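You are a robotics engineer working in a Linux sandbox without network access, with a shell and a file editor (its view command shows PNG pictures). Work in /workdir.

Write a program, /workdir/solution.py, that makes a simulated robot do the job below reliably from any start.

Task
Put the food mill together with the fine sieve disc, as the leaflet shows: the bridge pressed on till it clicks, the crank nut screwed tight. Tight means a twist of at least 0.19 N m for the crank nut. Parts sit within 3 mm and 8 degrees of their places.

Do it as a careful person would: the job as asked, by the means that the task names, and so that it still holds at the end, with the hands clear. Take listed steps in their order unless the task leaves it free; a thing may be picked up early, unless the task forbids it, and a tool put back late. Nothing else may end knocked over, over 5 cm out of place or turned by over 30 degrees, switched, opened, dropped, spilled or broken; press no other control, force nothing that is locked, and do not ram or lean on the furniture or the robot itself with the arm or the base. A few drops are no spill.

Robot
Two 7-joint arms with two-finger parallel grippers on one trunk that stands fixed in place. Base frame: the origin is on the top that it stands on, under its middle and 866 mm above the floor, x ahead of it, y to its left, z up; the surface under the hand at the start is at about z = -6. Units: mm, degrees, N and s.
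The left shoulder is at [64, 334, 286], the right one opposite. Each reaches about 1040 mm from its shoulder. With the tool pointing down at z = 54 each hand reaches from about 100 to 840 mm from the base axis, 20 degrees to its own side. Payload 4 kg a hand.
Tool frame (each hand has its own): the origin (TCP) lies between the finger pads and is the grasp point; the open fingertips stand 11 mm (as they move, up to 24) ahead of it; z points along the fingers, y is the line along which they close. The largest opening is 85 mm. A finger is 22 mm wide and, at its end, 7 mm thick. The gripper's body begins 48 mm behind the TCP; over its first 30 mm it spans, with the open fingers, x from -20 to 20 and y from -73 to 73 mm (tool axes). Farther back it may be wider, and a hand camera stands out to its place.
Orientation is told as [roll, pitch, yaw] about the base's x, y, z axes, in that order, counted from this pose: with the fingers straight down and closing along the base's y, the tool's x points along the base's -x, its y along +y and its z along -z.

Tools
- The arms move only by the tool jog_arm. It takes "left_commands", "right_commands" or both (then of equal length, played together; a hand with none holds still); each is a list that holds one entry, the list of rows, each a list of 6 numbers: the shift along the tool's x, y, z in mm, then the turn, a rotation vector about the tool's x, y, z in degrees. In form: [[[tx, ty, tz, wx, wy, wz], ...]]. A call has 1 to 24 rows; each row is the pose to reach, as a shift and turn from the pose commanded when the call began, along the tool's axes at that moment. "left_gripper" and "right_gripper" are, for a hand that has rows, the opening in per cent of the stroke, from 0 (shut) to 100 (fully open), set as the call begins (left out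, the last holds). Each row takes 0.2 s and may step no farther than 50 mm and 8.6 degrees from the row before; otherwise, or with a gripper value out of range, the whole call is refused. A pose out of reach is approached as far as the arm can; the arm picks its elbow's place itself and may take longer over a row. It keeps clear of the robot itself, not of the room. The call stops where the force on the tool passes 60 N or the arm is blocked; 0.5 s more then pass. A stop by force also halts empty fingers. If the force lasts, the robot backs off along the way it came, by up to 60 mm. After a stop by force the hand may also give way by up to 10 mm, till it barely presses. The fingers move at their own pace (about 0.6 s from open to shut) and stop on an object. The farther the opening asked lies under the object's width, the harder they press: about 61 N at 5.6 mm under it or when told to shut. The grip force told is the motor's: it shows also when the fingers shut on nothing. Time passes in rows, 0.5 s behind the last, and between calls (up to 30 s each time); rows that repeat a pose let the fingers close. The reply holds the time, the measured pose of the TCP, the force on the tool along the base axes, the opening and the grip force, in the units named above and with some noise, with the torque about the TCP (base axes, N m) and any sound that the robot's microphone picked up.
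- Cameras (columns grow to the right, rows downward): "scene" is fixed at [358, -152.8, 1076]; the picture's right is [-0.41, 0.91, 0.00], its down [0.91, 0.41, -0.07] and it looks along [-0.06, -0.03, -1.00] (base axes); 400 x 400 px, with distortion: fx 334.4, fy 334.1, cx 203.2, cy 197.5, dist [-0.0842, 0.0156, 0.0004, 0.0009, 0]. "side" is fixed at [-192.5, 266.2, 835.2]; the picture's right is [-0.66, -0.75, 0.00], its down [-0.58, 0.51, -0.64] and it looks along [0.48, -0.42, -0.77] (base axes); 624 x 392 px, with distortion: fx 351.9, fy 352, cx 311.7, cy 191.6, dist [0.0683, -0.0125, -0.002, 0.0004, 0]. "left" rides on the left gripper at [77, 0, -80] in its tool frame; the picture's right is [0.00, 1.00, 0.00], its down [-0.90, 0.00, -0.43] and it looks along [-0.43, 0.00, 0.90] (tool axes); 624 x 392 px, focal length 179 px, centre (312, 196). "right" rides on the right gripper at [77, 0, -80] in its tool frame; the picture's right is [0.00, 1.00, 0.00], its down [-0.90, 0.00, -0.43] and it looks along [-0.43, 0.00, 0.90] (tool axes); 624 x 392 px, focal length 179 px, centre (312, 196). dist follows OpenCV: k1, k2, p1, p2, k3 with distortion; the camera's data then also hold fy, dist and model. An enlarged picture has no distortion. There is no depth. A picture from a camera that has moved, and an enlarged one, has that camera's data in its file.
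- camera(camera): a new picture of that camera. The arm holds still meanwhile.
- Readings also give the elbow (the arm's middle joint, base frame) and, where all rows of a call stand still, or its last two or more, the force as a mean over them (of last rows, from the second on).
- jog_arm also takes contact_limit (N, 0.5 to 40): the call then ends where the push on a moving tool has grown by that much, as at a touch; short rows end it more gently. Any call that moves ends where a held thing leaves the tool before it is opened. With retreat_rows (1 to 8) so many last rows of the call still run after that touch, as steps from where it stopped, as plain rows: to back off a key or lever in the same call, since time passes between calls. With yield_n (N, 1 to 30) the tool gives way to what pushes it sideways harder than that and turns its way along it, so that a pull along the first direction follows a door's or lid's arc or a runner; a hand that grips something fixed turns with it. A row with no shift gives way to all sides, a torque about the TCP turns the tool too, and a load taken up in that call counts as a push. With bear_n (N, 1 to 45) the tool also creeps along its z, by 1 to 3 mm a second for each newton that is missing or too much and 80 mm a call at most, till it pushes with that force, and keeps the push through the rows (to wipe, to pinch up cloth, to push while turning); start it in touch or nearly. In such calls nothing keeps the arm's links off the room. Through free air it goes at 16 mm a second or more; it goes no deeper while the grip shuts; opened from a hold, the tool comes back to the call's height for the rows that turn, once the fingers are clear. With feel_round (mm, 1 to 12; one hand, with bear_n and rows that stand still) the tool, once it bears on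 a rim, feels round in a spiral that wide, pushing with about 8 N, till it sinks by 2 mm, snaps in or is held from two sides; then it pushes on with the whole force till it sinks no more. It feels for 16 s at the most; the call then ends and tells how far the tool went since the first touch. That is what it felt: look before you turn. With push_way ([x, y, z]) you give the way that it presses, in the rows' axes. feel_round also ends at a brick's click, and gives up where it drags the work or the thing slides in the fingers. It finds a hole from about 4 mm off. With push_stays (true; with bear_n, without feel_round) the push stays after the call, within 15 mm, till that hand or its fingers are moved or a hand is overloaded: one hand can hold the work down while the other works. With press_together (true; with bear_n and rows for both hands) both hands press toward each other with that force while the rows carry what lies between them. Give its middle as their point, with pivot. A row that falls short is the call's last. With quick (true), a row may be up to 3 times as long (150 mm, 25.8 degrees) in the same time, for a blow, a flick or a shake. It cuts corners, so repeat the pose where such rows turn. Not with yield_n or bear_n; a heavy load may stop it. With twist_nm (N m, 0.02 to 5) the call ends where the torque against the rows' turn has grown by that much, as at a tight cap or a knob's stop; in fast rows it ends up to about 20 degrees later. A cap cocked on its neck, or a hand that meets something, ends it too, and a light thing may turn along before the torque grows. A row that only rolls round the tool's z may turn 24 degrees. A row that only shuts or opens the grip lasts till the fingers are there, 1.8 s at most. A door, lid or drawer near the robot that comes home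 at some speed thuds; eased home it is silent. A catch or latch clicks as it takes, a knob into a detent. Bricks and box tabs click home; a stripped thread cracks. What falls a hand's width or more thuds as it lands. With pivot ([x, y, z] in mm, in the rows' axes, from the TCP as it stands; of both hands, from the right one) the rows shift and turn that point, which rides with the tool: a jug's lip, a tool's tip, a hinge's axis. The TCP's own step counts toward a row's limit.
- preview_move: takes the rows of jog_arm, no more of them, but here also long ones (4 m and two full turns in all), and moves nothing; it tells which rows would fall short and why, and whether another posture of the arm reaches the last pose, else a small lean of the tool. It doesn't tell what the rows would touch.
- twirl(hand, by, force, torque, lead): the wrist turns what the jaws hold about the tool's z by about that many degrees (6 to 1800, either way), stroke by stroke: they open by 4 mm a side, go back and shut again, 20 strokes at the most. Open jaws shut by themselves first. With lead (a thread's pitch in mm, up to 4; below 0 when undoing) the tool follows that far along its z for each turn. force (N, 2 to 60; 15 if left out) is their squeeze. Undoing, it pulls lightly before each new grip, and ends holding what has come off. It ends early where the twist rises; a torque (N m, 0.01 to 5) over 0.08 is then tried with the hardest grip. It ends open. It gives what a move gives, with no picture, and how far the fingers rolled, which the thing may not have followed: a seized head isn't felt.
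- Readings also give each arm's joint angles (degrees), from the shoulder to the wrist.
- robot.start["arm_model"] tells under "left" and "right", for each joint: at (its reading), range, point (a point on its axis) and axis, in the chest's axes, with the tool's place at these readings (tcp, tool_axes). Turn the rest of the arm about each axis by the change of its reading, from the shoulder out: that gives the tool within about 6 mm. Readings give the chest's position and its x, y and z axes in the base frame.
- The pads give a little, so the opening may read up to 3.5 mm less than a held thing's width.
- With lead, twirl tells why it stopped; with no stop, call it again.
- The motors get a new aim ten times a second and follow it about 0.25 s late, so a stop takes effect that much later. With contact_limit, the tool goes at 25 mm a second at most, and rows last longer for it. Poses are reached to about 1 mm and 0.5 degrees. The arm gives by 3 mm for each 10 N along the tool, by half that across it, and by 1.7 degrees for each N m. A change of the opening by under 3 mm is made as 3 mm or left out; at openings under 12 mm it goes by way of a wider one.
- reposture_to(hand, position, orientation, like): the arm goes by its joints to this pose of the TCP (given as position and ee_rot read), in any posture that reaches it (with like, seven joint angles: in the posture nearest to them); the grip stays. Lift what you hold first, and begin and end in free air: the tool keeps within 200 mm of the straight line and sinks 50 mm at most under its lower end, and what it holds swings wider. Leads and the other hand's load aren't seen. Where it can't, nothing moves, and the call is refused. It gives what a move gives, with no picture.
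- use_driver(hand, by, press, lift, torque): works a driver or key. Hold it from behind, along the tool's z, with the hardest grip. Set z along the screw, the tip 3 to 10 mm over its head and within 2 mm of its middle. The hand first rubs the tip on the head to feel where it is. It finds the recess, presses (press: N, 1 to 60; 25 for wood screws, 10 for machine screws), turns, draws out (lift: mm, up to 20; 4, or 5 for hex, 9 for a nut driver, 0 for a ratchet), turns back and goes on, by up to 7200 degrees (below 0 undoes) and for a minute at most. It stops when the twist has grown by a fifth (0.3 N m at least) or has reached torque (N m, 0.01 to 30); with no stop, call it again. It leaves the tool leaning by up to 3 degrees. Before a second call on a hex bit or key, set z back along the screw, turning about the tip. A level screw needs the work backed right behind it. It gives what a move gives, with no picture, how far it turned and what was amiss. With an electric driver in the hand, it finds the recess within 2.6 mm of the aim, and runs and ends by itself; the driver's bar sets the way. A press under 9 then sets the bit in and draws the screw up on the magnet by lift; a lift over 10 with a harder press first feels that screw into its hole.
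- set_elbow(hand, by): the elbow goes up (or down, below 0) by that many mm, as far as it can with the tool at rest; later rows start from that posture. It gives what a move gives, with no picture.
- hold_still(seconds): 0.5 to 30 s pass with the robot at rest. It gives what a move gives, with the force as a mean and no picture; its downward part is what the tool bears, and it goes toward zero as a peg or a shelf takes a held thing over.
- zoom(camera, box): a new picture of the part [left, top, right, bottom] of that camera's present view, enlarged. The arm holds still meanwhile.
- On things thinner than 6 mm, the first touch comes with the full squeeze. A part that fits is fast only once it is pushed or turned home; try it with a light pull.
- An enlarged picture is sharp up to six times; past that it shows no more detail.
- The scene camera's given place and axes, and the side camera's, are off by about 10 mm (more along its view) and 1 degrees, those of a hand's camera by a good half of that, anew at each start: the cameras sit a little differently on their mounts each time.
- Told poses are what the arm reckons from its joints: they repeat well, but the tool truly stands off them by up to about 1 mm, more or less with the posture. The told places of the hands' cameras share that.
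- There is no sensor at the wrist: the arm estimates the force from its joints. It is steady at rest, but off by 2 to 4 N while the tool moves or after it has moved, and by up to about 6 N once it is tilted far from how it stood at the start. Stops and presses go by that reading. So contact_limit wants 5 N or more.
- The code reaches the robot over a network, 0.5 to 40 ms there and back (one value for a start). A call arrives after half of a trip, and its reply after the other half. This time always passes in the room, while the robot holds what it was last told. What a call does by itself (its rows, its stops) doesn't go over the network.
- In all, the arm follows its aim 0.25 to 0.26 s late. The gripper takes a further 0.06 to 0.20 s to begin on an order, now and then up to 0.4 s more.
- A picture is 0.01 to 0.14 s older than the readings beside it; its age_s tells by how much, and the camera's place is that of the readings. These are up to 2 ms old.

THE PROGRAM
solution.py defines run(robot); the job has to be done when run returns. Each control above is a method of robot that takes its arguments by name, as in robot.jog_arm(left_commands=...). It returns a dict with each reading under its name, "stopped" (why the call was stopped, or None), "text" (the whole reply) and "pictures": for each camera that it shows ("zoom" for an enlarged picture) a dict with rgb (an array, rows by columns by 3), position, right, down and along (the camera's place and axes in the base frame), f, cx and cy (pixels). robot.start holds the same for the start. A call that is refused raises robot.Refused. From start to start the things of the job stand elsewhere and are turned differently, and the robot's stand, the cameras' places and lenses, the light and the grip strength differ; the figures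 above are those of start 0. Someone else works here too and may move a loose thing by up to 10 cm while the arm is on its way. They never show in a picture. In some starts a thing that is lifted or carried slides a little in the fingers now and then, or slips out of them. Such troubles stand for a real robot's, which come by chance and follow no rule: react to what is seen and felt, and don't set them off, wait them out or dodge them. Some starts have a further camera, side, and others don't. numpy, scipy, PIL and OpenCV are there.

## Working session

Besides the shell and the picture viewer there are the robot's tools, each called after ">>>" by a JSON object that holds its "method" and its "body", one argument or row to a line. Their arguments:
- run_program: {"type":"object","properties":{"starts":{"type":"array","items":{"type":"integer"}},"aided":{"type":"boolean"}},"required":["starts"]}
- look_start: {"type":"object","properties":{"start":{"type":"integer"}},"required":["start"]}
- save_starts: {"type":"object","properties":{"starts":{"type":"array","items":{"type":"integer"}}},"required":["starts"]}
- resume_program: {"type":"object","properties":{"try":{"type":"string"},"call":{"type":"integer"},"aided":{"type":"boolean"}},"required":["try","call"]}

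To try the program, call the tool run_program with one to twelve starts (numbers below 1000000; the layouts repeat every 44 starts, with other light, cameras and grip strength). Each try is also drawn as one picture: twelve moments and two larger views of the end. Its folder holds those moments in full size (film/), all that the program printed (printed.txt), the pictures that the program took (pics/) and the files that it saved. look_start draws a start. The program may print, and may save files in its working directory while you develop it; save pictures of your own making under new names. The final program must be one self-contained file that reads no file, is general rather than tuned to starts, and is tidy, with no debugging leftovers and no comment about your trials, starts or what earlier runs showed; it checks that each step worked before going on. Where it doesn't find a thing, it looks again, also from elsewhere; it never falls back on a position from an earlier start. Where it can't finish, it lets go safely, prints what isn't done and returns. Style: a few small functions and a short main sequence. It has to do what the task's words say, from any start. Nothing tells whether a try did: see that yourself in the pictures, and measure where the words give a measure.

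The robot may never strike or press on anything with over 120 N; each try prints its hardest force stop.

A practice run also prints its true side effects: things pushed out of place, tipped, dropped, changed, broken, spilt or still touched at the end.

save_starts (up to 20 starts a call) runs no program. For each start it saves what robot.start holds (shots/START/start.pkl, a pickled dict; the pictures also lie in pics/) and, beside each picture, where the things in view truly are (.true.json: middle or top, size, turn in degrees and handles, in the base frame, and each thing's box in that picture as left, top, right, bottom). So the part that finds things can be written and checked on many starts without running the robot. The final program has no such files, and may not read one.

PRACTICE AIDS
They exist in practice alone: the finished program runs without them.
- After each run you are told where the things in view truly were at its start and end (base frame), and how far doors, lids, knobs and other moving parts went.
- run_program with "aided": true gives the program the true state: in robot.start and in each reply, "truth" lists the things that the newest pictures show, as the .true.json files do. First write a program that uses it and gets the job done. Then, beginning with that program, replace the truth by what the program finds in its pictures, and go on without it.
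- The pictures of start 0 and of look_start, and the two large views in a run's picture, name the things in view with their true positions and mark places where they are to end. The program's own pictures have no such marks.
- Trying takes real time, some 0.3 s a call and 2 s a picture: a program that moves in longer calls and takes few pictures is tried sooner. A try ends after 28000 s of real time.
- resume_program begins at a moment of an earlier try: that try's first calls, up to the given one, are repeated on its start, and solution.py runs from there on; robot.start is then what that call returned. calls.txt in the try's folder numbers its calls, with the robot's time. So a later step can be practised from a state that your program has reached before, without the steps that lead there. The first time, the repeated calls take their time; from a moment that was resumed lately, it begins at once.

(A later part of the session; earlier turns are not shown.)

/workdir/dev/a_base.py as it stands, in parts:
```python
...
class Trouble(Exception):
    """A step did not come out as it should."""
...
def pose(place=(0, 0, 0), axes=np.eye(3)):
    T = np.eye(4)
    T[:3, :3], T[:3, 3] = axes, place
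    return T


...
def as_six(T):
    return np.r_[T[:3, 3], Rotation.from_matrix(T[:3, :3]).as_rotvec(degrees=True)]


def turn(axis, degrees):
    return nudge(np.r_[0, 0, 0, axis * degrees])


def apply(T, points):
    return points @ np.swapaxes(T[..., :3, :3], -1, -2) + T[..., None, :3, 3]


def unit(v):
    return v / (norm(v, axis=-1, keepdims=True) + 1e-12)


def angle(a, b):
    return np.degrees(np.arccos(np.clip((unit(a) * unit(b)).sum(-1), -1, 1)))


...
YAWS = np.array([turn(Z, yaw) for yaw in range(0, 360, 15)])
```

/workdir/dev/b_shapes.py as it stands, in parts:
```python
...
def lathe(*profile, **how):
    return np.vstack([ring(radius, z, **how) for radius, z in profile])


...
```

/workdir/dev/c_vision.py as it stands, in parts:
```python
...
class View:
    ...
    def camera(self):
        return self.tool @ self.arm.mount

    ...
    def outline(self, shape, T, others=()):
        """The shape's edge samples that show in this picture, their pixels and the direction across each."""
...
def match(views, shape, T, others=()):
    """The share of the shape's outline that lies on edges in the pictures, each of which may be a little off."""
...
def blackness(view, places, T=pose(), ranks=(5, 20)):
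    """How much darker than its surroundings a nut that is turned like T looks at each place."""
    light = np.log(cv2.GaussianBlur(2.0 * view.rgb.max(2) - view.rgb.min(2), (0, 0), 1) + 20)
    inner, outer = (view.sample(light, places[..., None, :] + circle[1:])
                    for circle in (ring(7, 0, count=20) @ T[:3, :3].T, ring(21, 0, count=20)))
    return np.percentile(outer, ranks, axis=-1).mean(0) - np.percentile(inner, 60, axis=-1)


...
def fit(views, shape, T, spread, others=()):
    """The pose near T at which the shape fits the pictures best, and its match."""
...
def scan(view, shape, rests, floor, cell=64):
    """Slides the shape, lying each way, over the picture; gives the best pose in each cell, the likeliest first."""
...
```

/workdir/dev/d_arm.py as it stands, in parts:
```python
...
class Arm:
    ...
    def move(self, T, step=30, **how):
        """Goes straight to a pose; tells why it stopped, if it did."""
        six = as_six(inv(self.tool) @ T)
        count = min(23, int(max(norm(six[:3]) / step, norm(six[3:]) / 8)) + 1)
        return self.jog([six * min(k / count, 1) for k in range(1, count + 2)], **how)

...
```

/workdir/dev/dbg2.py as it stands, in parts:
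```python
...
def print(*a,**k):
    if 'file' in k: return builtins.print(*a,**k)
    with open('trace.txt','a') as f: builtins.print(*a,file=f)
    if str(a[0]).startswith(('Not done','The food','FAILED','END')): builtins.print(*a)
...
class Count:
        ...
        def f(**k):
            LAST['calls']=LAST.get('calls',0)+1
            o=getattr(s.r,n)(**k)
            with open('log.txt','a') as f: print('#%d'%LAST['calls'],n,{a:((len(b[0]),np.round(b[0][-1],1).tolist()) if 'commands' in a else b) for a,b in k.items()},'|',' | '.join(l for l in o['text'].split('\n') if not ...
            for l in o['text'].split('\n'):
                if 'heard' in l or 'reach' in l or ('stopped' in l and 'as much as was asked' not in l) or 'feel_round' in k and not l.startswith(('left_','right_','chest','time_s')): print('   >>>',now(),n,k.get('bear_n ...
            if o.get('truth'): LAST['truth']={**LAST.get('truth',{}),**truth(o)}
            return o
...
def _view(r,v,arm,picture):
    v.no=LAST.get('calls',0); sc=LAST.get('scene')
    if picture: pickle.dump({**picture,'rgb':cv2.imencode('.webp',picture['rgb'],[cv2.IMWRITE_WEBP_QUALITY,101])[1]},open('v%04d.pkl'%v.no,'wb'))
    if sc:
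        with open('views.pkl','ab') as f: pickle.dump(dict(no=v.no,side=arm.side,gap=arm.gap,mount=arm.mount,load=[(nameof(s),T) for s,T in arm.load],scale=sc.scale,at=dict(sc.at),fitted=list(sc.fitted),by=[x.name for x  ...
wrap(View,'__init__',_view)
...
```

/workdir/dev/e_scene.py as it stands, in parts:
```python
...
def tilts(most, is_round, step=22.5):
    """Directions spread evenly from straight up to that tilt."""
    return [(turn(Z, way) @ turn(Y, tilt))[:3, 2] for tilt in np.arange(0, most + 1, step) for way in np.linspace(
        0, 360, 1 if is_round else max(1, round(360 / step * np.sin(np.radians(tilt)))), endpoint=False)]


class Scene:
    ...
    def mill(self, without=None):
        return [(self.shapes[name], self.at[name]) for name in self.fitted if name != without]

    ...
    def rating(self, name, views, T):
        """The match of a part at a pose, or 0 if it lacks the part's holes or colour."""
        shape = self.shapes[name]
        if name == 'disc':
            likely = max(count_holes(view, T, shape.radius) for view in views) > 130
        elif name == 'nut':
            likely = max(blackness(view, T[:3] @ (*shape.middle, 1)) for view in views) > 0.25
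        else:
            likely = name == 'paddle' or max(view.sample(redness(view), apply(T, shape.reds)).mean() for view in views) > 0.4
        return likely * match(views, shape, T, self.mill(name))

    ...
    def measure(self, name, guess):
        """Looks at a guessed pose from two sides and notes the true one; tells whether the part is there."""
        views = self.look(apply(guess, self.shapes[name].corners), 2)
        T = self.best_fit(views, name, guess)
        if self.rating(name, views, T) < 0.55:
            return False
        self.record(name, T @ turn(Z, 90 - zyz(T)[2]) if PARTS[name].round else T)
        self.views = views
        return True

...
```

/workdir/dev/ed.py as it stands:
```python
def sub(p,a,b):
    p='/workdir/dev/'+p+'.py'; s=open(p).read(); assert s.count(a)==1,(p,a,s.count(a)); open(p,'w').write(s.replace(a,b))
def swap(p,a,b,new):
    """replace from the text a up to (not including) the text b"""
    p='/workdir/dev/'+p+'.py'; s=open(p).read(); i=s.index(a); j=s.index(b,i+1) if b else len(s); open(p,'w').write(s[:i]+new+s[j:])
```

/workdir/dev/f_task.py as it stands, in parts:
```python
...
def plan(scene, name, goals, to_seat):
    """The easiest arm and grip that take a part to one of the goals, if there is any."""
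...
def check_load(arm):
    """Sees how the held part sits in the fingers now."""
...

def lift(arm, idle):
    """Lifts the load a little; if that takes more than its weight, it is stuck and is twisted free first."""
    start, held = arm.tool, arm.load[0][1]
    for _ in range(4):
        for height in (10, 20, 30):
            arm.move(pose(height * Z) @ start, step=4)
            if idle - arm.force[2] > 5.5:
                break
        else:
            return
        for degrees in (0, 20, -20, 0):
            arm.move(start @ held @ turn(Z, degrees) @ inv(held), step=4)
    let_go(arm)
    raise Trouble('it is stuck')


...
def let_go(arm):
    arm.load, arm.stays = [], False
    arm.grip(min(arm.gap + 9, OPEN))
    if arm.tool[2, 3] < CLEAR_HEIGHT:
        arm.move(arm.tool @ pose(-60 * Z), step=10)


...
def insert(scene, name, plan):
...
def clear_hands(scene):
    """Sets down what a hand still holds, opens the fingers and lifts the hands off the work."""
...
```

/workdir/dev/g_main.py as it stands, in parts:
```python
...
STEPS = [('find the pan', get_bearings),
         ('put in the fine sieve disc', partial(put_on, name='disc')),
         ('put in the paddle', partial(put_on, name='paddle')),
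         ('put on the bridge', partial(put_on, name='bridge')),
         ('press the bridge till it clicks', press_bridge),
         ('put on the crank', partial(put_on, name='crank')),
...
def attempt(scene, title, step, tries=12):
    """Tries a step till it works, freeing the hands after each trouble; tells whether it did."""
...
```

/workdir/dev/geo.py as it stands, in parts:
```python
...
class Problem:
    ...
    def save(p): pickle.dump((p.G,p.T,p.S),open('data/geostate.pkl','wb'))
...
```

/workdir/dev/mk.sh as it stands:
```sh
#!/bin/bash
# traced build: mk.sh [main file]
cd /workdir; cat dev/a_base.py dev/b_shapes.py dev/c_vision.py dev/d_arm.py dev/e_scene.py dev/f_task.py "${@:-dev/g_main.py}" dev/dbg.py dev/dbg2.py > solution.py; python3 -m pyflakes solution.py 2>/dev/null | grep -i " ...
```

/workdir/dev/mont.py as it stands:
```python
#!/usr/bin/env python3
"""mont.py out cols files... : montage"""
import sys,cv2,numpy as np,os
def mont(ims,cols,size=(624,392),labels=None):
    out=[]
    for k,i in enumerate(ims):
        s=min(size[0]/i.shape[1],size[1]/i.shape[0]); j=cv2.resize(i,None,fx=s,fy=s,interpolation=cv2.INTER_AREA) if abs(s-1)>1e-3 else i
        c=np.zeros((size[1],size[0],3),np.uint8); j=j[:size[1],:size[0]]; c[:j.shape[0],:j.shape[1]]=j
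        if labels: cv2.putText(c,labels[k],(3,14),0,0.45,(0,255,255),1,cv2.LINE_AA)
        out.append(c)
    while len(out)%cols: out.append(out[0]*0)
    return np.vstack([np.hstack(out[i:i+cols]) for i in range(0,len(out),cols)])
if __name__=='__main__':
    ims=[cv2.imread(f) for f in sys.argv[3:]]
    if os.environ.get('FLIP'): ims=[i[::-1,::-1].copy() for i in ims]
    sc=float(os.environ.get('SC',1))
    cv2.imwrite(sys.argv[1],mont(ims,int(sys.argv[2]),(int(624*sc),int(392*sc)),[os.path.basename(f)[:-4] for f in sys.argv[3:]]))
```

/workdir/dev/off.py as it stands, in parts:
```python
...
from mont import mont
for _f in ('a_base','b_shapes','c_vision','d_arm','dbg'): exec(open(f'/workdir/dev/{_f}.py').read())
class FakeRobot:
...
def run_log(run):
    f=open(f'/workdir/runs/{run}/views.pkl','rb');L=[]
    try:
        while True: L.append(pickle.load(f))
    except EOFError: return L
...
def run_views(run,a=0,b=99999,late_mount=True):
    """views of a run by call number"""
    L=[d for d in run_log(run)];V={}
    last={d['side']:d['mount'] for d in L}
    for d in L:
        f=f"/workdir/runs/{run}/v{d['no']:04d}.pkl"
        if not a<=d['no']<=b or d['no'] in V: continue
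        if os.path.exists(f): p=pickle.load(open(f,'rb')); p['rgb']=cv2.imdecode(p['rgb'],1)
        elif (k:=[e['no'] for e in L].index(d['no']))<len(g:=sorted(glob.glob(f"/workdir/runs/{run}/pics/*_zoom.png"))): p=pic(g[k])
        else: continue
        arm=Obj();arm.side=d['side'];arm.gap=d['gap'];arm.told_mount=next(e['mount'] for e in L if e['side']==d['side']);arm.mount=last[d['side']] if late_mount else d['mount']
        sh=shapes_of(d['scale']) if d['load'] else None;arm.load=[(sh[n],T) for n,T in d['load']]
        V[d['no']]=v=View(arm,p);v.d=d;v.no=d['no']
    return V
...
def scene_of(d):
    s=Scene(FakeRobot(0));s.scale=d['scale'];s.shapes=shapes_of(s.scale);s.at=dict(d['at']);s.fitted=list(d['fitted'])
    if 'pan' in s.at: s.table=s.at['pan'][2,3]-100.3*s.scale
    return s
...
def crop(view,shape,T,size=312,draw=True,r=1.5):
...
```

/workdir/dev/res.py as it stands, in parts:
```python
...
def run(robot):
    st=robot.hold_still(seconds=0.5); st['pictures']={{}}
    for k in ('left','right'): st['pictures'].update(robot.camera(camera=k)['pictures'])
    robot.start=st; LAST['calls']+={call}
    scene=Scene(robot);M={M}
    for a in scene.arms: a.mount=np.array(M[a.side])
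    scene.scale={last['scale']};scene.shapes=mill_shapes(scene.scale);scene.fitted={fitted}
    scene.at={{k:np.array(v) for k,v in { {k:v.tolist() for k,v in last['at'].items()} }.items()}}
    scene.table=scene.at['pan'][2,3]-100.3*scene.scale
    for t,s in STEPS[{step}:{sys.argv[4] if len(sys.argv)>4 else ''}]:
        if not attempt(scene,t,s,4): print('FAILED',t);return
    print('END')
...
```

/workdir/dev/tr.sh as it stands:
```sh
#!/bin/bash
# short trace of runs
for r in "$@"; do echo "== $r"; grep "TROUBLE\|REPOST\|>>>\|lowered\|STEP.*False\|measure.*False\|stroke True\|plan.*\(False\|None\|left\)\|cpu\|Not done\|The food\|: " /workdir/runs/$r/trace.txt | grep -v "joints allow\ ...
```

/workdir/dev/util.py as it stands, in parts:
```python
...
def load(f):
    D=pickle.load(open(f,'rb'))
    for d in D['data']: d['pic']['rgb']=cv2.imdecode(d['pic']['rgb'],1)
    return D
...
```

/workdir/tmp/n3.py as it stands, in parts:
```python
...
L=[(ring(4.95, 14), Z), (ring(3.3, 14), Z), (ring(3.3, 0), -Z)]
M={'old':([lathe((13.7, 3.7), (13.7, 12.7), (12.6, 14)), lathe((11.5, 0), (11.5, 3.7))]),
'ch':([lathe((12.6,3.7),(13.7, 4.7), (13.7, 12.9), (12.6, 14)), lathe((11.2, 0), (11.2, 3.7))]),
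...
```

```bash
cd /workdir && cat > tmp/x.py <<'E'
import sys; sys.path.insert(0,'dev')
from ed import *
sub('b_shapes',"[lathe((13.7, 3.7), (13.7, 12.7), (12.6, 14)), lathe((11.5, 0), (11.5, 3.7))]","[lathe((11, 3.2), (13.8, 4.4), (13.8, 12.9), (12.6, 14)), lathe((11, 0), (11, 3.2))]")
sub('e_scene',"max(blackness(view, T[:3] @ (*shape.middle, 1)) for view in views) > 0.25","max(blackness(view, T[:3] @ (*shape.middle, 1), T, [35]) for view in views) > 0.45")
sub('e_scene',"self.shapes[name].corners), 2)","self.shapes[name].corners), 3 if name == 'nut' else 2)")
sub('e_scene',"Looks at a guessed pose from two sides","Looks at a guessed pose from several sides")
s=open('dev/res.py').read()
s=s.replace("    for t,s in STEPS[","    scene.focus=min(scene.arms,key=lambda a:a.tool[2,3]).tool[:3,3]; clear_hands(scene)\n    for t,s in STEPS[")
open('dev/res.py','w').write(s)
E
python3 tmp/x.py; tail -8 runs/028_start48/trace.txt | cut -c1-200;  tail -12 runs/028_start37/trace.txt | cut -c1-200
```

```text
   fit [  275 #131] check_load paddle 0.46 [291.3  -1.6  42.6] up[17.  3.] h164.8 d [-1.4  0.8 -3.9  0.1  3.7  3.3]
   fit [  275 #131] check_load paddle 0.82 [290.1   1.6  31.3] up[20.4  3.1] h164.6 d [ -2.9  -3.5 -14.8   1.3   0.2   3.5]
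[  275 #131] picked paddle 14.4 of 14.8 slid [ -2.9  -3.5 -14.8   1.3   0.2   3.5]
   >>> [  275 #132] jog_arm  stopped in row 5 (left hand): the held thing left the tool; the commanded pose is now the measured one
[  277 #132] TROUBLE it slipped out of the fingers ['insert', 'hover', 'travel', 'rise', 'move', 'jog', '_n', 'note']
put in the paddle: it slipped out of the fingers
   fit [  291 #141] measure paddle 0.08 [306.2  18.   28.4] up[ 0.51 -0.27  0.82] h147.1 d [-0.9  0.1 -1.3  4.9 -1.2 -4.8]
[  291 #141] measure paddle False
[  211 #107] picked disc 21.1 of 21.6 slid [ 0.1  0.  -0.3  0.1  0.1  2.9]
   >>> [  211 #108] jog_arm  stopped in row 5 (left hand): the held thing left the tool; the commanded pose is now the measured one
[  213 #108] TROUBLE it slipped out of the fingers ['insert', 'hover', 'travel', 'rise', 'move', 'jog', '_n', 'note']
put in the fine sieve disc: it slipped out of the fingers
   fit [  226 #117] measure disc 0.88 [272.1 410.7   6.1] up[-0.  0.] h-149.2 d [ 0.   0.   0.   0.  -0.   0.9]
[  226 #117] measure disc True [np.int64(367), np.int64(352)]
[  226 #117] plan disc True ('left', array([-2.6,  0.7, 30.6]), 'lean 7/8', '[406.5 141.5  22.6] up[0. 0.] h130.9')
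   fit [  234 #121] still_there disc 0.81 [272.1 411.    6. ] up[0.  0.1] h-151.8 d [-0.1 -0.3 -0.   0.  -0.1 -2.6]
[  241 #124] TROUBLE the fingers missed it ['run', 'run', 'attempt', 'put_on', 'pick', 'shut_on']
put in the fine sieve disc: the fingers missed it
   fit [  256 #134] measure disc 0.14 [259.4 410.6  14.1] up[9.  1.4] h-161.8 d [-0.1  0.   0.1  0.8 -1.4 -2.2]
[  256 #134] measure disc False [np.int64(288), np.int64(292)]
```

```bash
cd /workdir && cat > tmp/x.py <<'E'
import sys; sys.path.insert(0,'dev')
from ed import *
sub('f_task',"    lift(arm, idle)\n    check_load(arm)\n","""    lift(arm, idle)
    check_load(arm)
    if norm((inv(arm.load[0][1]) - plan.grip)[:3, 3]) > 6:
        arm.move(target, step=5, contact_limit=6)
        let_go(arm)
        raise Trouble('it slides in the fingers')
""")
s=open('dev/res.py').read().replace("attempt(scene,t,s,4)","attempt(scene,t,s,6)")
open('dev/res.py','w').write(s)
E
python3 tmp/x.py; python3 dev/res.py 028_start48 132 2
```

```text
(no output)
```

>>> {"method": "resume_program", "body": {
  "try": "028_start48",
  "call": 132
}}

```text
start 48: the program ran to its end; ended at 1350 s after 517 calls; force stops 0; side effects: none; picture: runs/030_start48/film.png
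truly, at the start (base frame, mm): food mill pan middle [279.0, 198.0, 54.0], turned -95.0 degrees; fine sieve disc middle [198.0, 395.0, 26.0], turned -114.0 degrees; mill paddle middle [300.0, -11.0, 52.0], turned 161.0 degrees; mill crank middle [269.0, -141.0, 39.0], turned -92.0 degrees; mill bridge middle [364.0, -81.0, 23.0], turned -92.0 degrees; crank nut middle [107.0, -181.0, 5.0], turned -177.0 degrees; nutcracker lever middle [635.0, 336.0, 210.0], turned to -0.0 degrees (shut 0.0, open 62.0); citrus press lever middle [652.0, 586.0, 339.0], turned to -0.0 degrees (shut 0.0, open 65.0); coarse sieve disc middle [357.0, 519.0, 26.0], turned -92.0 degrees; food mill leaflet middle [549.0, 49.0, 131.0], turned -93.0 degrees; food mill left board middle [297.0, 466.0, 4.0], turned -92.0 degrees; nutcracker middle [603.0, 338.0, 36.0], turned -92.0 degrees; food mill right board middle [276.0, -77.0, 18.0], turned -92.0 degrees; nut mill crank middle [662.0, -75.0, 95.0], turned to 0.0 degrees (shut 0.0, open 360.0); hazelnut cup middle [220.0, -282.0, 36.0], turned -122.0 degrees; citrus press middle [611.0, 587.0, 98.0], turned -92.0 degrees
truly, at the end (base frame, mm): food mill pan middle [279.0, 199.0, 54.0], turned -95.0 degrees; fine sieve disc middle [325.0, 195.0, 42.0], turned 108.0 degrees; mill paddle middle [316.0, 111.0, 19.0], turned 158.0 degrees; mill crank middle [269.0, -141.0, 39.0], turned -92.0 degrees; mill bridge middle [365.0, -81.0, 23.0], turned -93.0 degrees; crank nut middle [107.0, -181.0, 5.0], turned -177.0 degrees; food mill right board middle [276.0, -77.0, 18.0], turned -92.0 degrees; oat cup middle [214.0, -442.0, 36.0], turned -122.0 degrees; muesli bowl middle [413.0, -416.0, 24.0], turned 88.0 degrees; food mill leaflet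 middle [549.0, 49.0, 131.0], turned -93.0 degrees; oat flaker crank middle [647.0, -454.0, 95.0], turned to 0.0 degrees (shut 0.0, open 360.0)
truly, parts that move: nutcracker lever turns from 0 (shut) to 62 (open) degrees: -0 at the start, -0 to -0 on the way, -0 at the end; citrus press lever turns from 0 (shut) to 65 (open) degrees: -0 at the start, -0 to -0 on the way, -0 at the end; nut mill crank turns from 0 (shut) to 360 (open) degrees: 0 at the start, 0 to 0 on the way, 0 at the end; oat flaker crank turns from 0 (shut) to 360 (open) degrees: 0 at the start, 0 to 0 on the way, 0 at the end; salad spinner crank turns from 0 (shut) to 360 (open) degrees: -0 at the start, -0 to -0 on the way, -0 at the end
FAILED put in the paddle
```

```bash
cd /workdir; W=170 bash dev/tr.sh 030_start48; python3 dev/res.py 028_start37 124 1
```

```text
== 030_start48
[  292 #144] measure paddle False
[  307 #153] measure paddle False
[  320 #159] measure paddle False
[  330 #165] measure paddle False
[  438 #210] measure paddle False
[  450 #217] measure paddle False
[  468 #226] measure paddle False
[  482 #234] measure paddle False
[  482 #234] TROUBLE the paddle is nowhere to be seen ['_run_code', '<module>', 'run', 'run', 'attempt', 'put_on', 'find']
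put in the paddle: the paddle is nowhere to be seen
[  495 #241] measure paddle False
[  515 #251] measure paddle False
[  614 #295] measure paddle False
[  625 #302] measure paddle False
[  643 #311] measure paddle False
[  655 #317] measure paddle False
[  655 #317] TROUBLE the paddle is nowhere to be seen ['_run_code', '<module>', 'run', 'run', 'attempt', 'put_on', 'find']
put in the paddle: the paddle is nowhere to be seen
[  666 #323] measure paddle False
[  686 #332] measure paddle False
[  796 #377] measure paddle False
[  807 #384] measure paddle False
[  824 #393] measure paddle False
[  838 #401] measure paddle False
[  838 #401] TROUBLE the paddle is nowhere to be seen ['_run_code', '<module>', 'run', 'run', 'attempt', 'put_on', 'find']
put in the paddle: the paddle is nowhere to be seen
[  852 #408] measure paddle False
[  872 #418] measure paddle False
[  970 #462] measure paddle False
[  986 #471] measure paddle False
[  997 #477] measure paddle False
[ 1012 #485] measure paddle False
[ 1012 #485] TROUBLE the paddle is nowhere to be seen ['_run_code', '<module>', 'run', 'run', 'attempt', 'put_on', 'find']
put in the paddle: the paddle is nowhere to be seen
[ 1026 #492] measure paddle False
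[ 1041 #501] measure paddle False
[ 1055 #508] measure paddle False
[ 1066 #515] measure paddle False
[ 1169 #559] measure paddle False
[ 1178 #565] measure paddle False
[ 1195 #574] measure paddle False
[ 1207 #580] measure paddle False
[ 1207 #580] TROUBLE the paddle is nowhere to be seen ['_run_code', '<module>', 'run', 'run', 'attempt', 'put_on', 'find']
put in the paddle: the paddle is nowhere to be seen
[ 1216 #586] measure paddle False
[ 1319 #631] measure paddle False
[ 1330 #637] measure paddle False
[ 1340 #643] measure paddle False
[ 1350 #649] measure paddle False
[ 1350 #649] TROUBLE the paddle is nowhere to be seen ['_run_code', '<module>', 'run', 'run', 'attempt', 'put_on', 'find']
put in the paddle: the paddle is nowhere to be seen
[ 1350 #649] STEP put in the paddle False
cpu 302
```

>>> {"method": "resume_program", "body": {
  "try": "028_start37",
  "call": 124
}}

```text
start 37: the program ran to its end; ended at 1294 s after 584 calls; force stops 0; side effects: none; picture: runs/031_start37/film.png
truly, at the start (base frame, mm): food mill pan middle [362.0, 145.0, 49.0], turned -94.0 degrees; fine sieve disc middle [271.0, 410.0, 21.0], turned 84.0 degrees; mill paddle middle [292.0, -49.0, 56.0], turned -74.0 degrees; mill crank middle [325.0, -180.0, 37.0], turned -93.0 degrees; mill bridge middle [421.0, -122.0, 21.0], turned -93.0 degrees; crank nut middle [162.0, -203.0, 6.0], turned 56.0 degrees; nutcracker lever middle [704.0, 288.0, 216.0], turned to -0.0 degrees (shut 0.0, open 62.0); food mill right board middle [334.0, -117.0, 15.0], turned -93.0 degrees; food mill leaflet middle [604.0, -2.0, 126.0], turned -95.0 degrees; hazelnut cup middle [274.0, -321.0, 31.0], turned -123.0 degrees; nut mill crank middle [719.0, -123.0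, 91.0], turned to 0.0 degrees (shut 0.0, open 360.0); muesli bowl middle [464.0, -458.0, 21.0], turned 87.0 degrees; food mill left board middle [351.0, 421.0, -1.0], turned -89.0 degrees
truly, at the end (base frame, mm): food mill pan middle [362.0, 145.0, 49.0], turned -94.0 degrees; fine sieve disc middle [406.0, 142.0, 37.0], turned -123.0 degrees; mill paddle middle [419.0, 140.0, 74.0], turned -100.0 degrees; mill crank middle [440.0, 140.0, 124.0], turned -4.0 degrees; mill bridge middle [407.0, 142.0, 97.0], turned 85.0 degrees; crank nut middle [409.0, 142.0, 121.0], turned -72.0 degrees; food mill leaflet middle [604.0, -2.0, 126.0], turned -95.0 degrees; juice glass middle [319.0, 622.0, 36.0], turned 87.0 degrees; food mill right board middle [334.0, -117.0, 15.0], turned -93.0 degrees; nutcracker lever middle [704.0, 288.0, 216.0], turned to -0.0 degrees (shut 0.0, open 62.0); coarse sieve disc middle [414.0, 477.0, 21.0], turned -89.0 degrees; food mill left board middle [351.0, 421.0, -1.0], turned -89.0 degrees; citrus press lever middle [720.0, 538.0, 318.0], turned to -0.0 degrees (shut 0.0, open 65.0); nut mill crank middle [719.0, -123.0, 91.0], turned to 0.0 degrees (shut 0.0, open 360.0)
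truly, parts that move: nutcracker lever turns from 0 (shut) to 62 (open) degrees: -0 at the start, -0 to -0 on the way, -0 at the end; nut mill crank turns from 0 (shut) to 360 (open) degrees: 0 at the start, 0 to 0 on the way, 0 at the end; oat flaker crank turns from 0 (shut) to 360 (open) degrees: 0 at the start, 0 to 0 on the way, 0 at the end; citrus press lever turns from 0 (shut) to 65 (open) degrees: -0 at the start, -0 to -0 on the way, -0 at the end
END
```

```bash
cd /workdir; W=170 bash dev/tr.sh 031_start37
```

```text
== 031_start37
[  257 #137] measure disc False [np.int64(287), np.int64(272)]
[  334 #181] plan disc True ('left', array([ 0. , -0. , 28.8]), 'lean 0/0', '[406.5 141.5  22.6] up[0. 0.] h-94.1')
[  379 #208] lowered -0.0 off [ 0.5  0.1 -0.   0.   0.1  0. ] F [ 0.1 -1.5 -1.2]
[  420 #224] measure paddle False
[  431 #230] plan paddle True ('left', array([ 0. ,  0. , 55.4]), 'lean 0/0', '[406.6 141.3  37.5] up[0. 0.] h0.0')
[  469 #255] lowered -0.2 off [ 0.3  0.1 -0.2  0.1  0.1 -0. ] F [ 0.6 -0.8 -0.5]
[  511 #271] plan bridge True ('left', array([-0. ,  0. , 18.7]), 'lean 3/0', '[406.5 141.3  92.7] up[0. 0.] h-94.2')
   >>> [  531 #283] jog_arm  stopped in row 5 (left hand): the held thing left the tool; the commanded pose is now the measured one
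[  533 #283] TROUBLE it slipped out of the fingers ['insert', 'hover', 'travel', 'rise', 'move', 'jog', '_n', 'note']
put on the bridge: it slipped out of the fingers
[  546 #293] plan bridge True ('left', array([-0. ,  0. , 18.7]), 'lean 4/0', '[406.5 141.3  92.7] up[0. 0.] h-94.2')
[  587 #316] lowered 0.7 off [-0.1  0.1  0.7  0.1  0.2 -0.1] F [0.8 0.2 0.1]
   >>> [  612 #332] jog_arm 15 heard: snap
[  690 #370] lowered -0.5 off [ 0.5 -0.2 -0.5 -0.1 -0.   0. ] F [0.9 0.  0.6]
[  719 #389] measure nut False [-0.3, -0.31, -0.18]
[  761 #401] plan nut True None
[  786 #404] plan nut False None
[  786 #404] plan nut False ('left', array([ 0. , 17.5, 18. ]), 'lean 29/40', '[ 264.  -196.9    4.5] up[  0.  -19.6] h0.0')
   >>> [  842 #431] jog_arm  left hand out of reach, approached as far as the arm can: row 3 (row 3: the arm would meet the other arm; short by 1.0 mm and 3.0 degrees)
[  869 #442] plan nut True ('left', array([-0. , -0. , 26.1]), 'lean 0/0', '[407.6 141.  119.7] up[0. 0.] h175.9')
[  926 #466] lowered 2.2 off [-0.3 -0.6  2.2  0.1  0.1 -0.2] F [ 0.8  0.  -1.1]
cpu 174
```

```bash
cd /workdir && grep -a "sightings\|measure paddle 0" runs/030_start48/trace.txt | head -14 | cut -c1-150; python3 - <<'E'
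exec(open('/workdir/dev/off.py').read())
L=run_log('030_start48');print([(d['no'],d['by'][-5:-2]) for d in L if d['no']<166])
V=run_views('030_start48',140,166)
cv2.imwrite('tmp/a.png',mont([v.rgb[...,::-1] for v in V.values()],3,(416,261),[str(n) for n in V]))
E
```

```text
[  296 #147] sightings paddle 1 (180, 12) [[282, -72, 87]]
[  307 #153] sightings paddle 1 (180, 98.86419183730088) [[314, 58, 126], [336, 141, 143]]
[  394 #202] sightings paddle 10 (180,) [[303, 304, 26], [332, 199, 65], [362, 511, 63], [238, -420, 65]]
[  499 #244] sightings paddle 1 (180, 12) []
[  499 #244] sightings paddle 1 (180, 98.86419183730088) [[303, 33, 128]]
[  568 #287] sightings paddle 10 (180,) [[329, 190, 59], [299, 231, 75], [367, 479, 77], [250, 157, 55]]
[  670 #326] sightings paddle 1 (180, 12) []
[  670 #326] sightings paddle 1 (180, 98.86419183730088) [[333, 24, 131]]
[  752 #369] sightings paddle 10 (180,) [[332, 199, 66], [307, 302, 46], [360, 516, 57], [239, -430, 62]]
[  856 #411] sightings paddle 1 (180, 12) []
[  856 #411] sightings paddle 1 (180, 98.86419183730088) [[314, 30, 136]]
[  925 #454] sightings paddle 10 (180,) [[247, 270, 39], [366, 483, 70], [245, 217, 71], [209, -428, 18]]
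[ 1030 #495] sightings paddle 1 (180, 12) [[356, 45, 57]]
[ 1041 #501] sightings paddle 1 (180, 98.86419183730088) [[302, 30, 137], [347, 92, 144]]
[(141, ['measure', 'look', 'look']), (144, ['measure', 'look', 'look']), (147, ['look_over', 'look', 'look']), (150, ['measure', 'look', 'look']), (153, ['measure', 'look', 'look']), (156, ['measure', 'look', 'look']), (159, ['measure', 'look', 'look']), (162, ['measure', 'look', 'look']), (165, ['measure', 'look', 'look'])]
```

View /workdir/tmp/a.png

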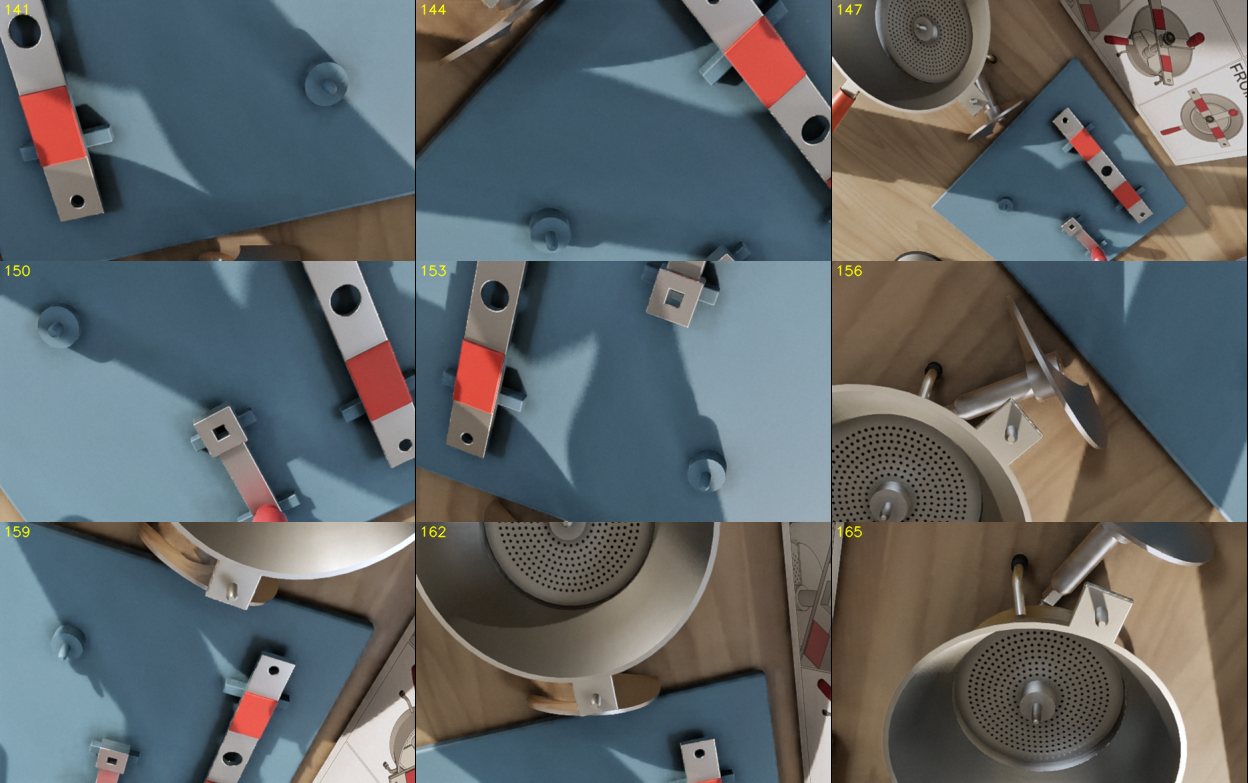

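```bash
cd /workdir && cat > tmp/s1.py <<'E'
exec(open('/workdir/dev/off.py').read())
V=run_views('030_start48',147,203);sc=scene_of(V[147].d);sh=sc.shapes['paddle'];m=pose(sh.middle)
vs=[V[147],V[156],V[165]];t0=time.time()
c=np.array([316,111,19.])
best=max((fit(vs,sh,pose(c)@turn(Z,a)@turn(X,-100)@turn(Z,b)@inv(m),[12,12,12,20,20,25],sc.mill()) for a in (-20,) for b in range(0,360,45)),key=lambda f:f[1])
T,s=fit(vs,sh,best[0],[3,3,3,5,5,5],sc.mill());print(s,T,angle(T[:3,2],Z),apply(T,sh.corners)[:,2].min()-sc.table,time.time()-t0);np.save('tmp/T48.npy',T)
rests=sh.rests(tilts(135,False));print(len(rests))
for n,v in V.items():
    if v.focal>600: continue
    vis=len(v.outline(sh,T,sc.mill())[0]);
    if vis<30: continue
    t0=time.time();S=scan(v,sh,rests,sc.table+12)
    d=[norm(((P-T)@m)[:2,3]) for P in S];k=int(np.argmin(d))
    print(n,v.camera[:3,3],vis,len(v.outline(sh,T)[0]),'match %.2f'%match([v],sh,T,sc.mill()),'rank',k,'d %.0f'%d[k],as_six(inv(T)@S[k]).round(),'%.0fs'%(time.time()-t0))
cv2.imwrite('tmp/a.png',mont([crop(v,sh,T,400,r=1.2) for v in vs],3,(400,400)))
E
python3 tmp/s1.py
```

```text
0.4608499252167008 [[ -0.92  -0.11   0.38 302.02]
 [  0.35   0.19   0.92  71.54]
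 [ -0.17   0.98  -0.14  23.  ]
 [  0.     0.     0.     1.  ]] 97.92123127789372 5.798761722933552 4.8380420207977295
75
147 [367.6  52.9 387.7] 364 469 match 0.26 rank 1129 d 3 [ -15.   33.   -1.  -16.  -37. -135.] 2s
178 [207.   40.3 369.2] 144 179 match 0.11 rank 950 d 12 [  7.  42.  77. 132. -91.  41.] 2s
181 [411.2 246.  388.3] 238 598 match 0.11 rank 1613 d 3 [  16.   32.    4.   42.  -78. -125.] 2s
184 [212.3  27.6 387.6] 50 50 match 0.10 rank 2911 d 44 [ 45.  34. -17.  72. -58. -28.] 2s
187 [377.4  48.3 387.9] 382 468 match 0.26 rank 302 d 2 [ -5.  58.  62.  14. 157. -80.] 2s
```

View /workdir/tmp/a.png

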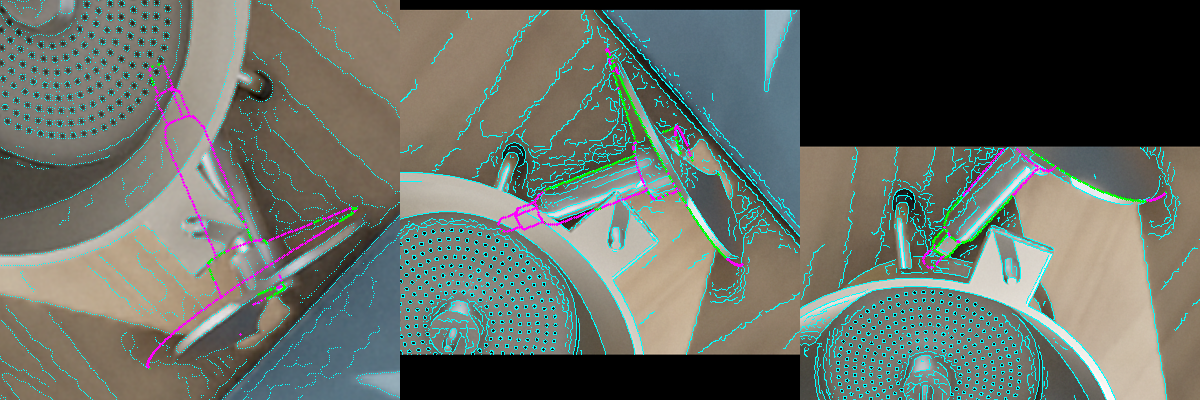

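```bash
cd /workdir && python3 - <<'E'
s=open('dev/off.py').read()
s=s.replace("arm.told_mount=next(e['mount'] for e in L if e['side']==d['side'])","arm.told_mount=d['told'] if 'told' in d else next(e['mount'] for e in L0 if e['side']==d['side'])")
s=s.replace("    last={d['side']","    L0=run_log({'030_start48':'028_start48','031_start37':'028_start37'}.get(run,run))\n    last={d['side']")
open('dev/off.py','w').write(s)
s=open('dev/dbg2.py').read().replace("mount=arm.mount,","mount=arm.mount,told=arm.told_mount,");open('dev/dbg2.py','w').write(s)
E
python3 tmp/s1.py
```

```text
0.6719281795501164 [[ -0.92   0.02   0.4  304.29]
 [  0.4    0.1    0.91  74.73]
 [ -0.02   0.99  -0.1   13.65]
 [  0.     0.     0.     1.  ]] 95.7079165295368 -9.570719974856628 4.7125890254974365
75
147 [368.89  62.48 402.15] 354 475 match 0.61 rank 1401 d 4 [ -16.   26.   58.  -71. -139.  -51.] 2s
178 [216.7   35.29 382.74] 158 240 match 0.54 rank 3045 d 12 [ 33.  39.  42. -55. -95.  13.] 2s
181 [412.58 255.53 402.78] 169 607 match 0.72 rank 1275 d 6 [  1.  42.  -1.  20. -21. 158.] 2s
184 [213.62  37.29 401.98] 63 63 match 0.43 rank 3422 d 46 [  13.   41.  -45.   -3.   -8. -156.] 2s
187 [373.69  57.3  402.31] 366 476 match 0.60 rank 1379 d 3 [-2. 32. -1. 17.  1. -4.] 2s
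```

View /workdir/tmp/a.png

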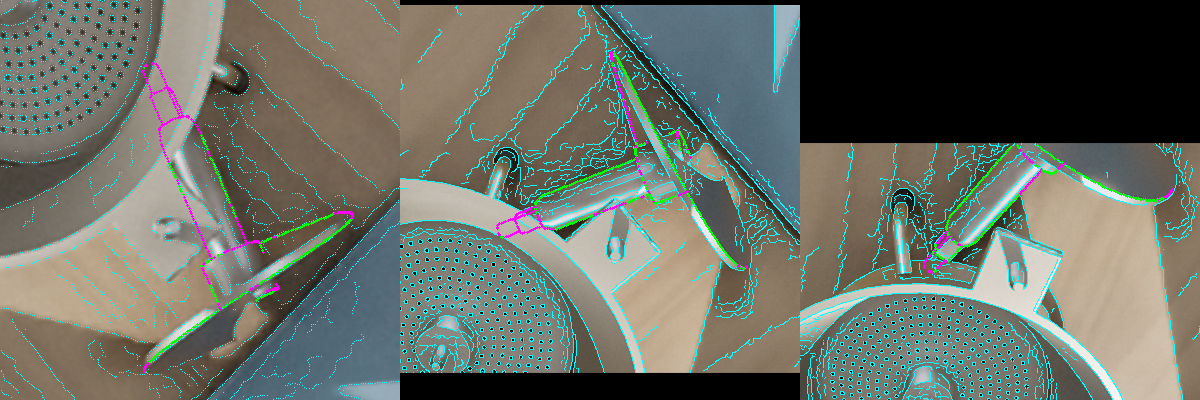

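```bash
cd /workdir && cat > tmp/s2.py <<'E'
exec(open('/workdir/dev/off.py').read())
V=run_views('030_start48',147,203);sc=scene_of(V[147].d);sh=sc.shapes['paddle'];m=pose(sh.middle);T=np.load('tmp/T48.npy')
def stable(sh,com):
    h=ConvexHull(sh.corners);eq=h.equations;d=-(eq[:,:3]@com+eq[:,3]);foot=com+eq[:,:3]*d[:,None]
    ok=(foot@eq[:,:3].T+eq[:,3]).max(1)<1e-3
    ups=[]
    for k in np.argsort(d):
        if ok[k] and all(angle(-eq[k,:3],u)>10 for u,_ in ups): ups.append((-eq[k,:3],d[k]))
    return ups
for n,com in (('paddle',(-1,7,20)),('paddle',(-3,12,10)),('crank',(38,0,15)),('bridge',(0,0,3.5)),('disc',(0,0,3))):
    print(n,[(u.round(2).tolist(),round(d)) for u,d in stable(sc.shapes[n],np.array(com))][:9])
rests=sh.rests([u for u,_ in stable(sh,np.array((-1,7,20)))])
for n in (147,178,181,187):
    v=V[n]
    for fl in (0,12):
        S=scan(v,sh,rests,sc.table+fl)
        k=next((k for k,P in enumerate(S) if norm(as_six(inv(T)@P))<30),None)
        print(n,fl,'rank',k,k is not None and as_six(inv(T)@S[k]).round(),[np.int32(P[:2,3]).tolist() for P in S[:6]])
E
python3 tmp/s2.py
```

```text
paddle [([-0.3, 0.95, -0.1], 18), ([0.33, 0.15, 0.93], 26), ([-0.18, -0.87, -0.46], 26), ([0.04, -0.88, -0.47], 26), ([-0.39, -0.8, -0.45], 26), ([0.26, -0.84, -0.48], 27), ([0.1, 0.63, 0.77], 27)]
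paddle [([0.29, 0.0, 0.96], 16), ([-0.27, 0.96, -0.05], 25), ([-0.17, 0.94, 0.29], 26), ([0.04, -0.88, -0.47], 26), ([-0.18, -0.87, -0.46], 27), ([0.26, -0.84, -0.48], 27)]
crank [([-0.02, 1.0, -0.0], 11), ([-0.02, -1.0, -0.0], 11), ([-0.05, 0.0, 1.0], 14), ([0.44, -0.0, -0.9], 19), ([-1.0, -0.0, -0.03], 37)]
bridge [([0.0, 0.0, 1.0], 3), ([0.0, -0.0, -1.0], 4), ([-0.0, -1.0, 0.04], 13), ([-0.0, 1.0, 0.04], 13), ([1.0, -0.0, -0.0], 103), ([-1.0, 0.0, 0.0], 103)]
disc [([-0.0, -0.0, 1.0], 3), ([-0.45, 0.2, -0.87], 26), ([-0.4, -0.29, -0.87], 26), ([0.2, 0.45, -0.87], 26), ([-0.31, 0.38, -0.87], 26), ([-0.49, 0.02, -0.87], 26), ([0.47, 0.14, -0.87], 26), ([-0.17, -0.46, -0.87], 26), ([-0.11, 0.48, -0.87], 26)]
147 0 rank None False [[425, -209], [425, -206], [296, -117], [253, 104], [287, -99], [400, -225]]
147 12 rank None False [[423, -200], [424, -197], [299, -110], [257, 103], [290, -94], [287, -171]]
178 0 rank None False [[48, 242], [302, 480], [299, 481], [302, 479], [296, 466], [76, 241]]
178 12 rank None False [[82, 234], [302, 464], [52, 235], [299, 464], [300, 474], [293, 452]]
181 0 rank None False [[301, 224], [157, 334], [250, 332], [342, 209], [194, 180], [320, 157]]
181 12 rank 217 [ -7.  11.   6.  -2.  11. -17.] [[307, 223], [317, 192], [166, 331], [286, 206], [280, 243], [279, 215]]
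187 0 rank None False [[538, -216], [489, -108], [573, -69], [476, -155], [170, 79], [556, -185]]
187 12 rank 80 [-16.   9. -12.  -2.  11. -17.] [[533, -199], [567, -64], [473, -150], [529, -189], [175, 79], [496, -101]]
```

```bash
cd /workdir && cat > tmp/s3.py <<'E'
exec(open('/workdir/dev/off.py').read())
V=run_views('030_start48',147,203);sc=scene_of(V[147].d);sh=sc.shapes['paddle'];m=pose(sh.middle);T=np.load('tmp/T48.npy')
ups=unit(np.array([Z,(-.3,.95,-.1),(0,-.88,-.47),(.75,-.45,-.47),(-.75,-.45,-.47)]))
for ns in ((147,156,159),(147,181,178)):
  vs=[V[n] for n in ns]
  for off in ((0,-20),(25,-25)):
    t0=time.time();spot=pose((316+off[0],111+off[1],sc.table+6))
    R=[fit(vs,sh,spot@y@r,[40,40,40,25,25,25],sc.mill()) for r in sh.rests(ups) for y in YAWS[::3]]
    R.sort(key=lambda f:-f[1])
    print(ns,off,'%.0fs'%(time.time()-t0),[('%.2f'%s,round(norm(as_six(inv(T)@P)))) for P,s in R[:6]],flush=True)
E
python3 tmp/s3.py & python3 - <<'E'
import sys;sys.path.insert(0,'/workdir/dev')
from mont import *
import glob
cv2.imwrite('/workdir/tmp/a.png',mont([cv2.imread(glob.glob(f'/workdir/shots/{k}/pics/*scene.png')[0]) for k in range(1,44,3)],5,(250,250)))
E
wait; python3 -c "
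import json,glob
for k in range(1,44,6): j=json.load(open(glob.glob(f'/workdir/shots/{k}/pics/*scene.json')[0])); print(k,j['position'],j['along'],j['f'])"
```

```text
(147, 156, 159) (0, -20) 24s [('0.37', 170), ('0.36', 17), ('0.33', 98), ('0.30', 132), ('0.30', 166), ('0.28', 174)]
(147, 156, 159) (25, -25) 25s [('0.34', 26), ('0.33', 169), ('0.32', 119), ('0.29', 134), ('0.28', 152), ('0.28', 173)]
(147, 181, 178) (0, -20) 26s [('0.62', 5), ('0.54', 191), ('0.49', 203), ('0.45', 208), ('0.45', 178), ('0.44', 91)]
(147, 181, 178) (25, -25) 26s [('0.48', 205), ('0.46', 196), ('0.44', 167), ('0.43', 201), ('0.42', 114), ('0.40', 26)]
1 [-2.6, -86.5, 991.6] [0.3103, 0.0593, -0.9488] 414.2
7 [66.1, -46.3, 1003.3] [0.2368, 0.1231, -0.9637] 409.8
13 [12.5, -86.7, 995.4] [0.3028, 0.2008, -0.9316] 438.6
19 [104.0, 89.0, 1030.7] [0.2314, -0.0879, -0.9689] 450.5
25 [101.0, 180.8, 972.4] [0.2792, -0.214, -0.9361] 414.8
31 [86.5, 125.3, 1009.6] [0.2507, -0.0499, -0.9668] 469.9
37 [32.1, -32.0, 1006.9] [0.2867, 0.1044, -0.9523] 378.2
43 [34.9, 43.0, 1025.2] [0.2259, 0.0679, -0.9718] 392.7
```

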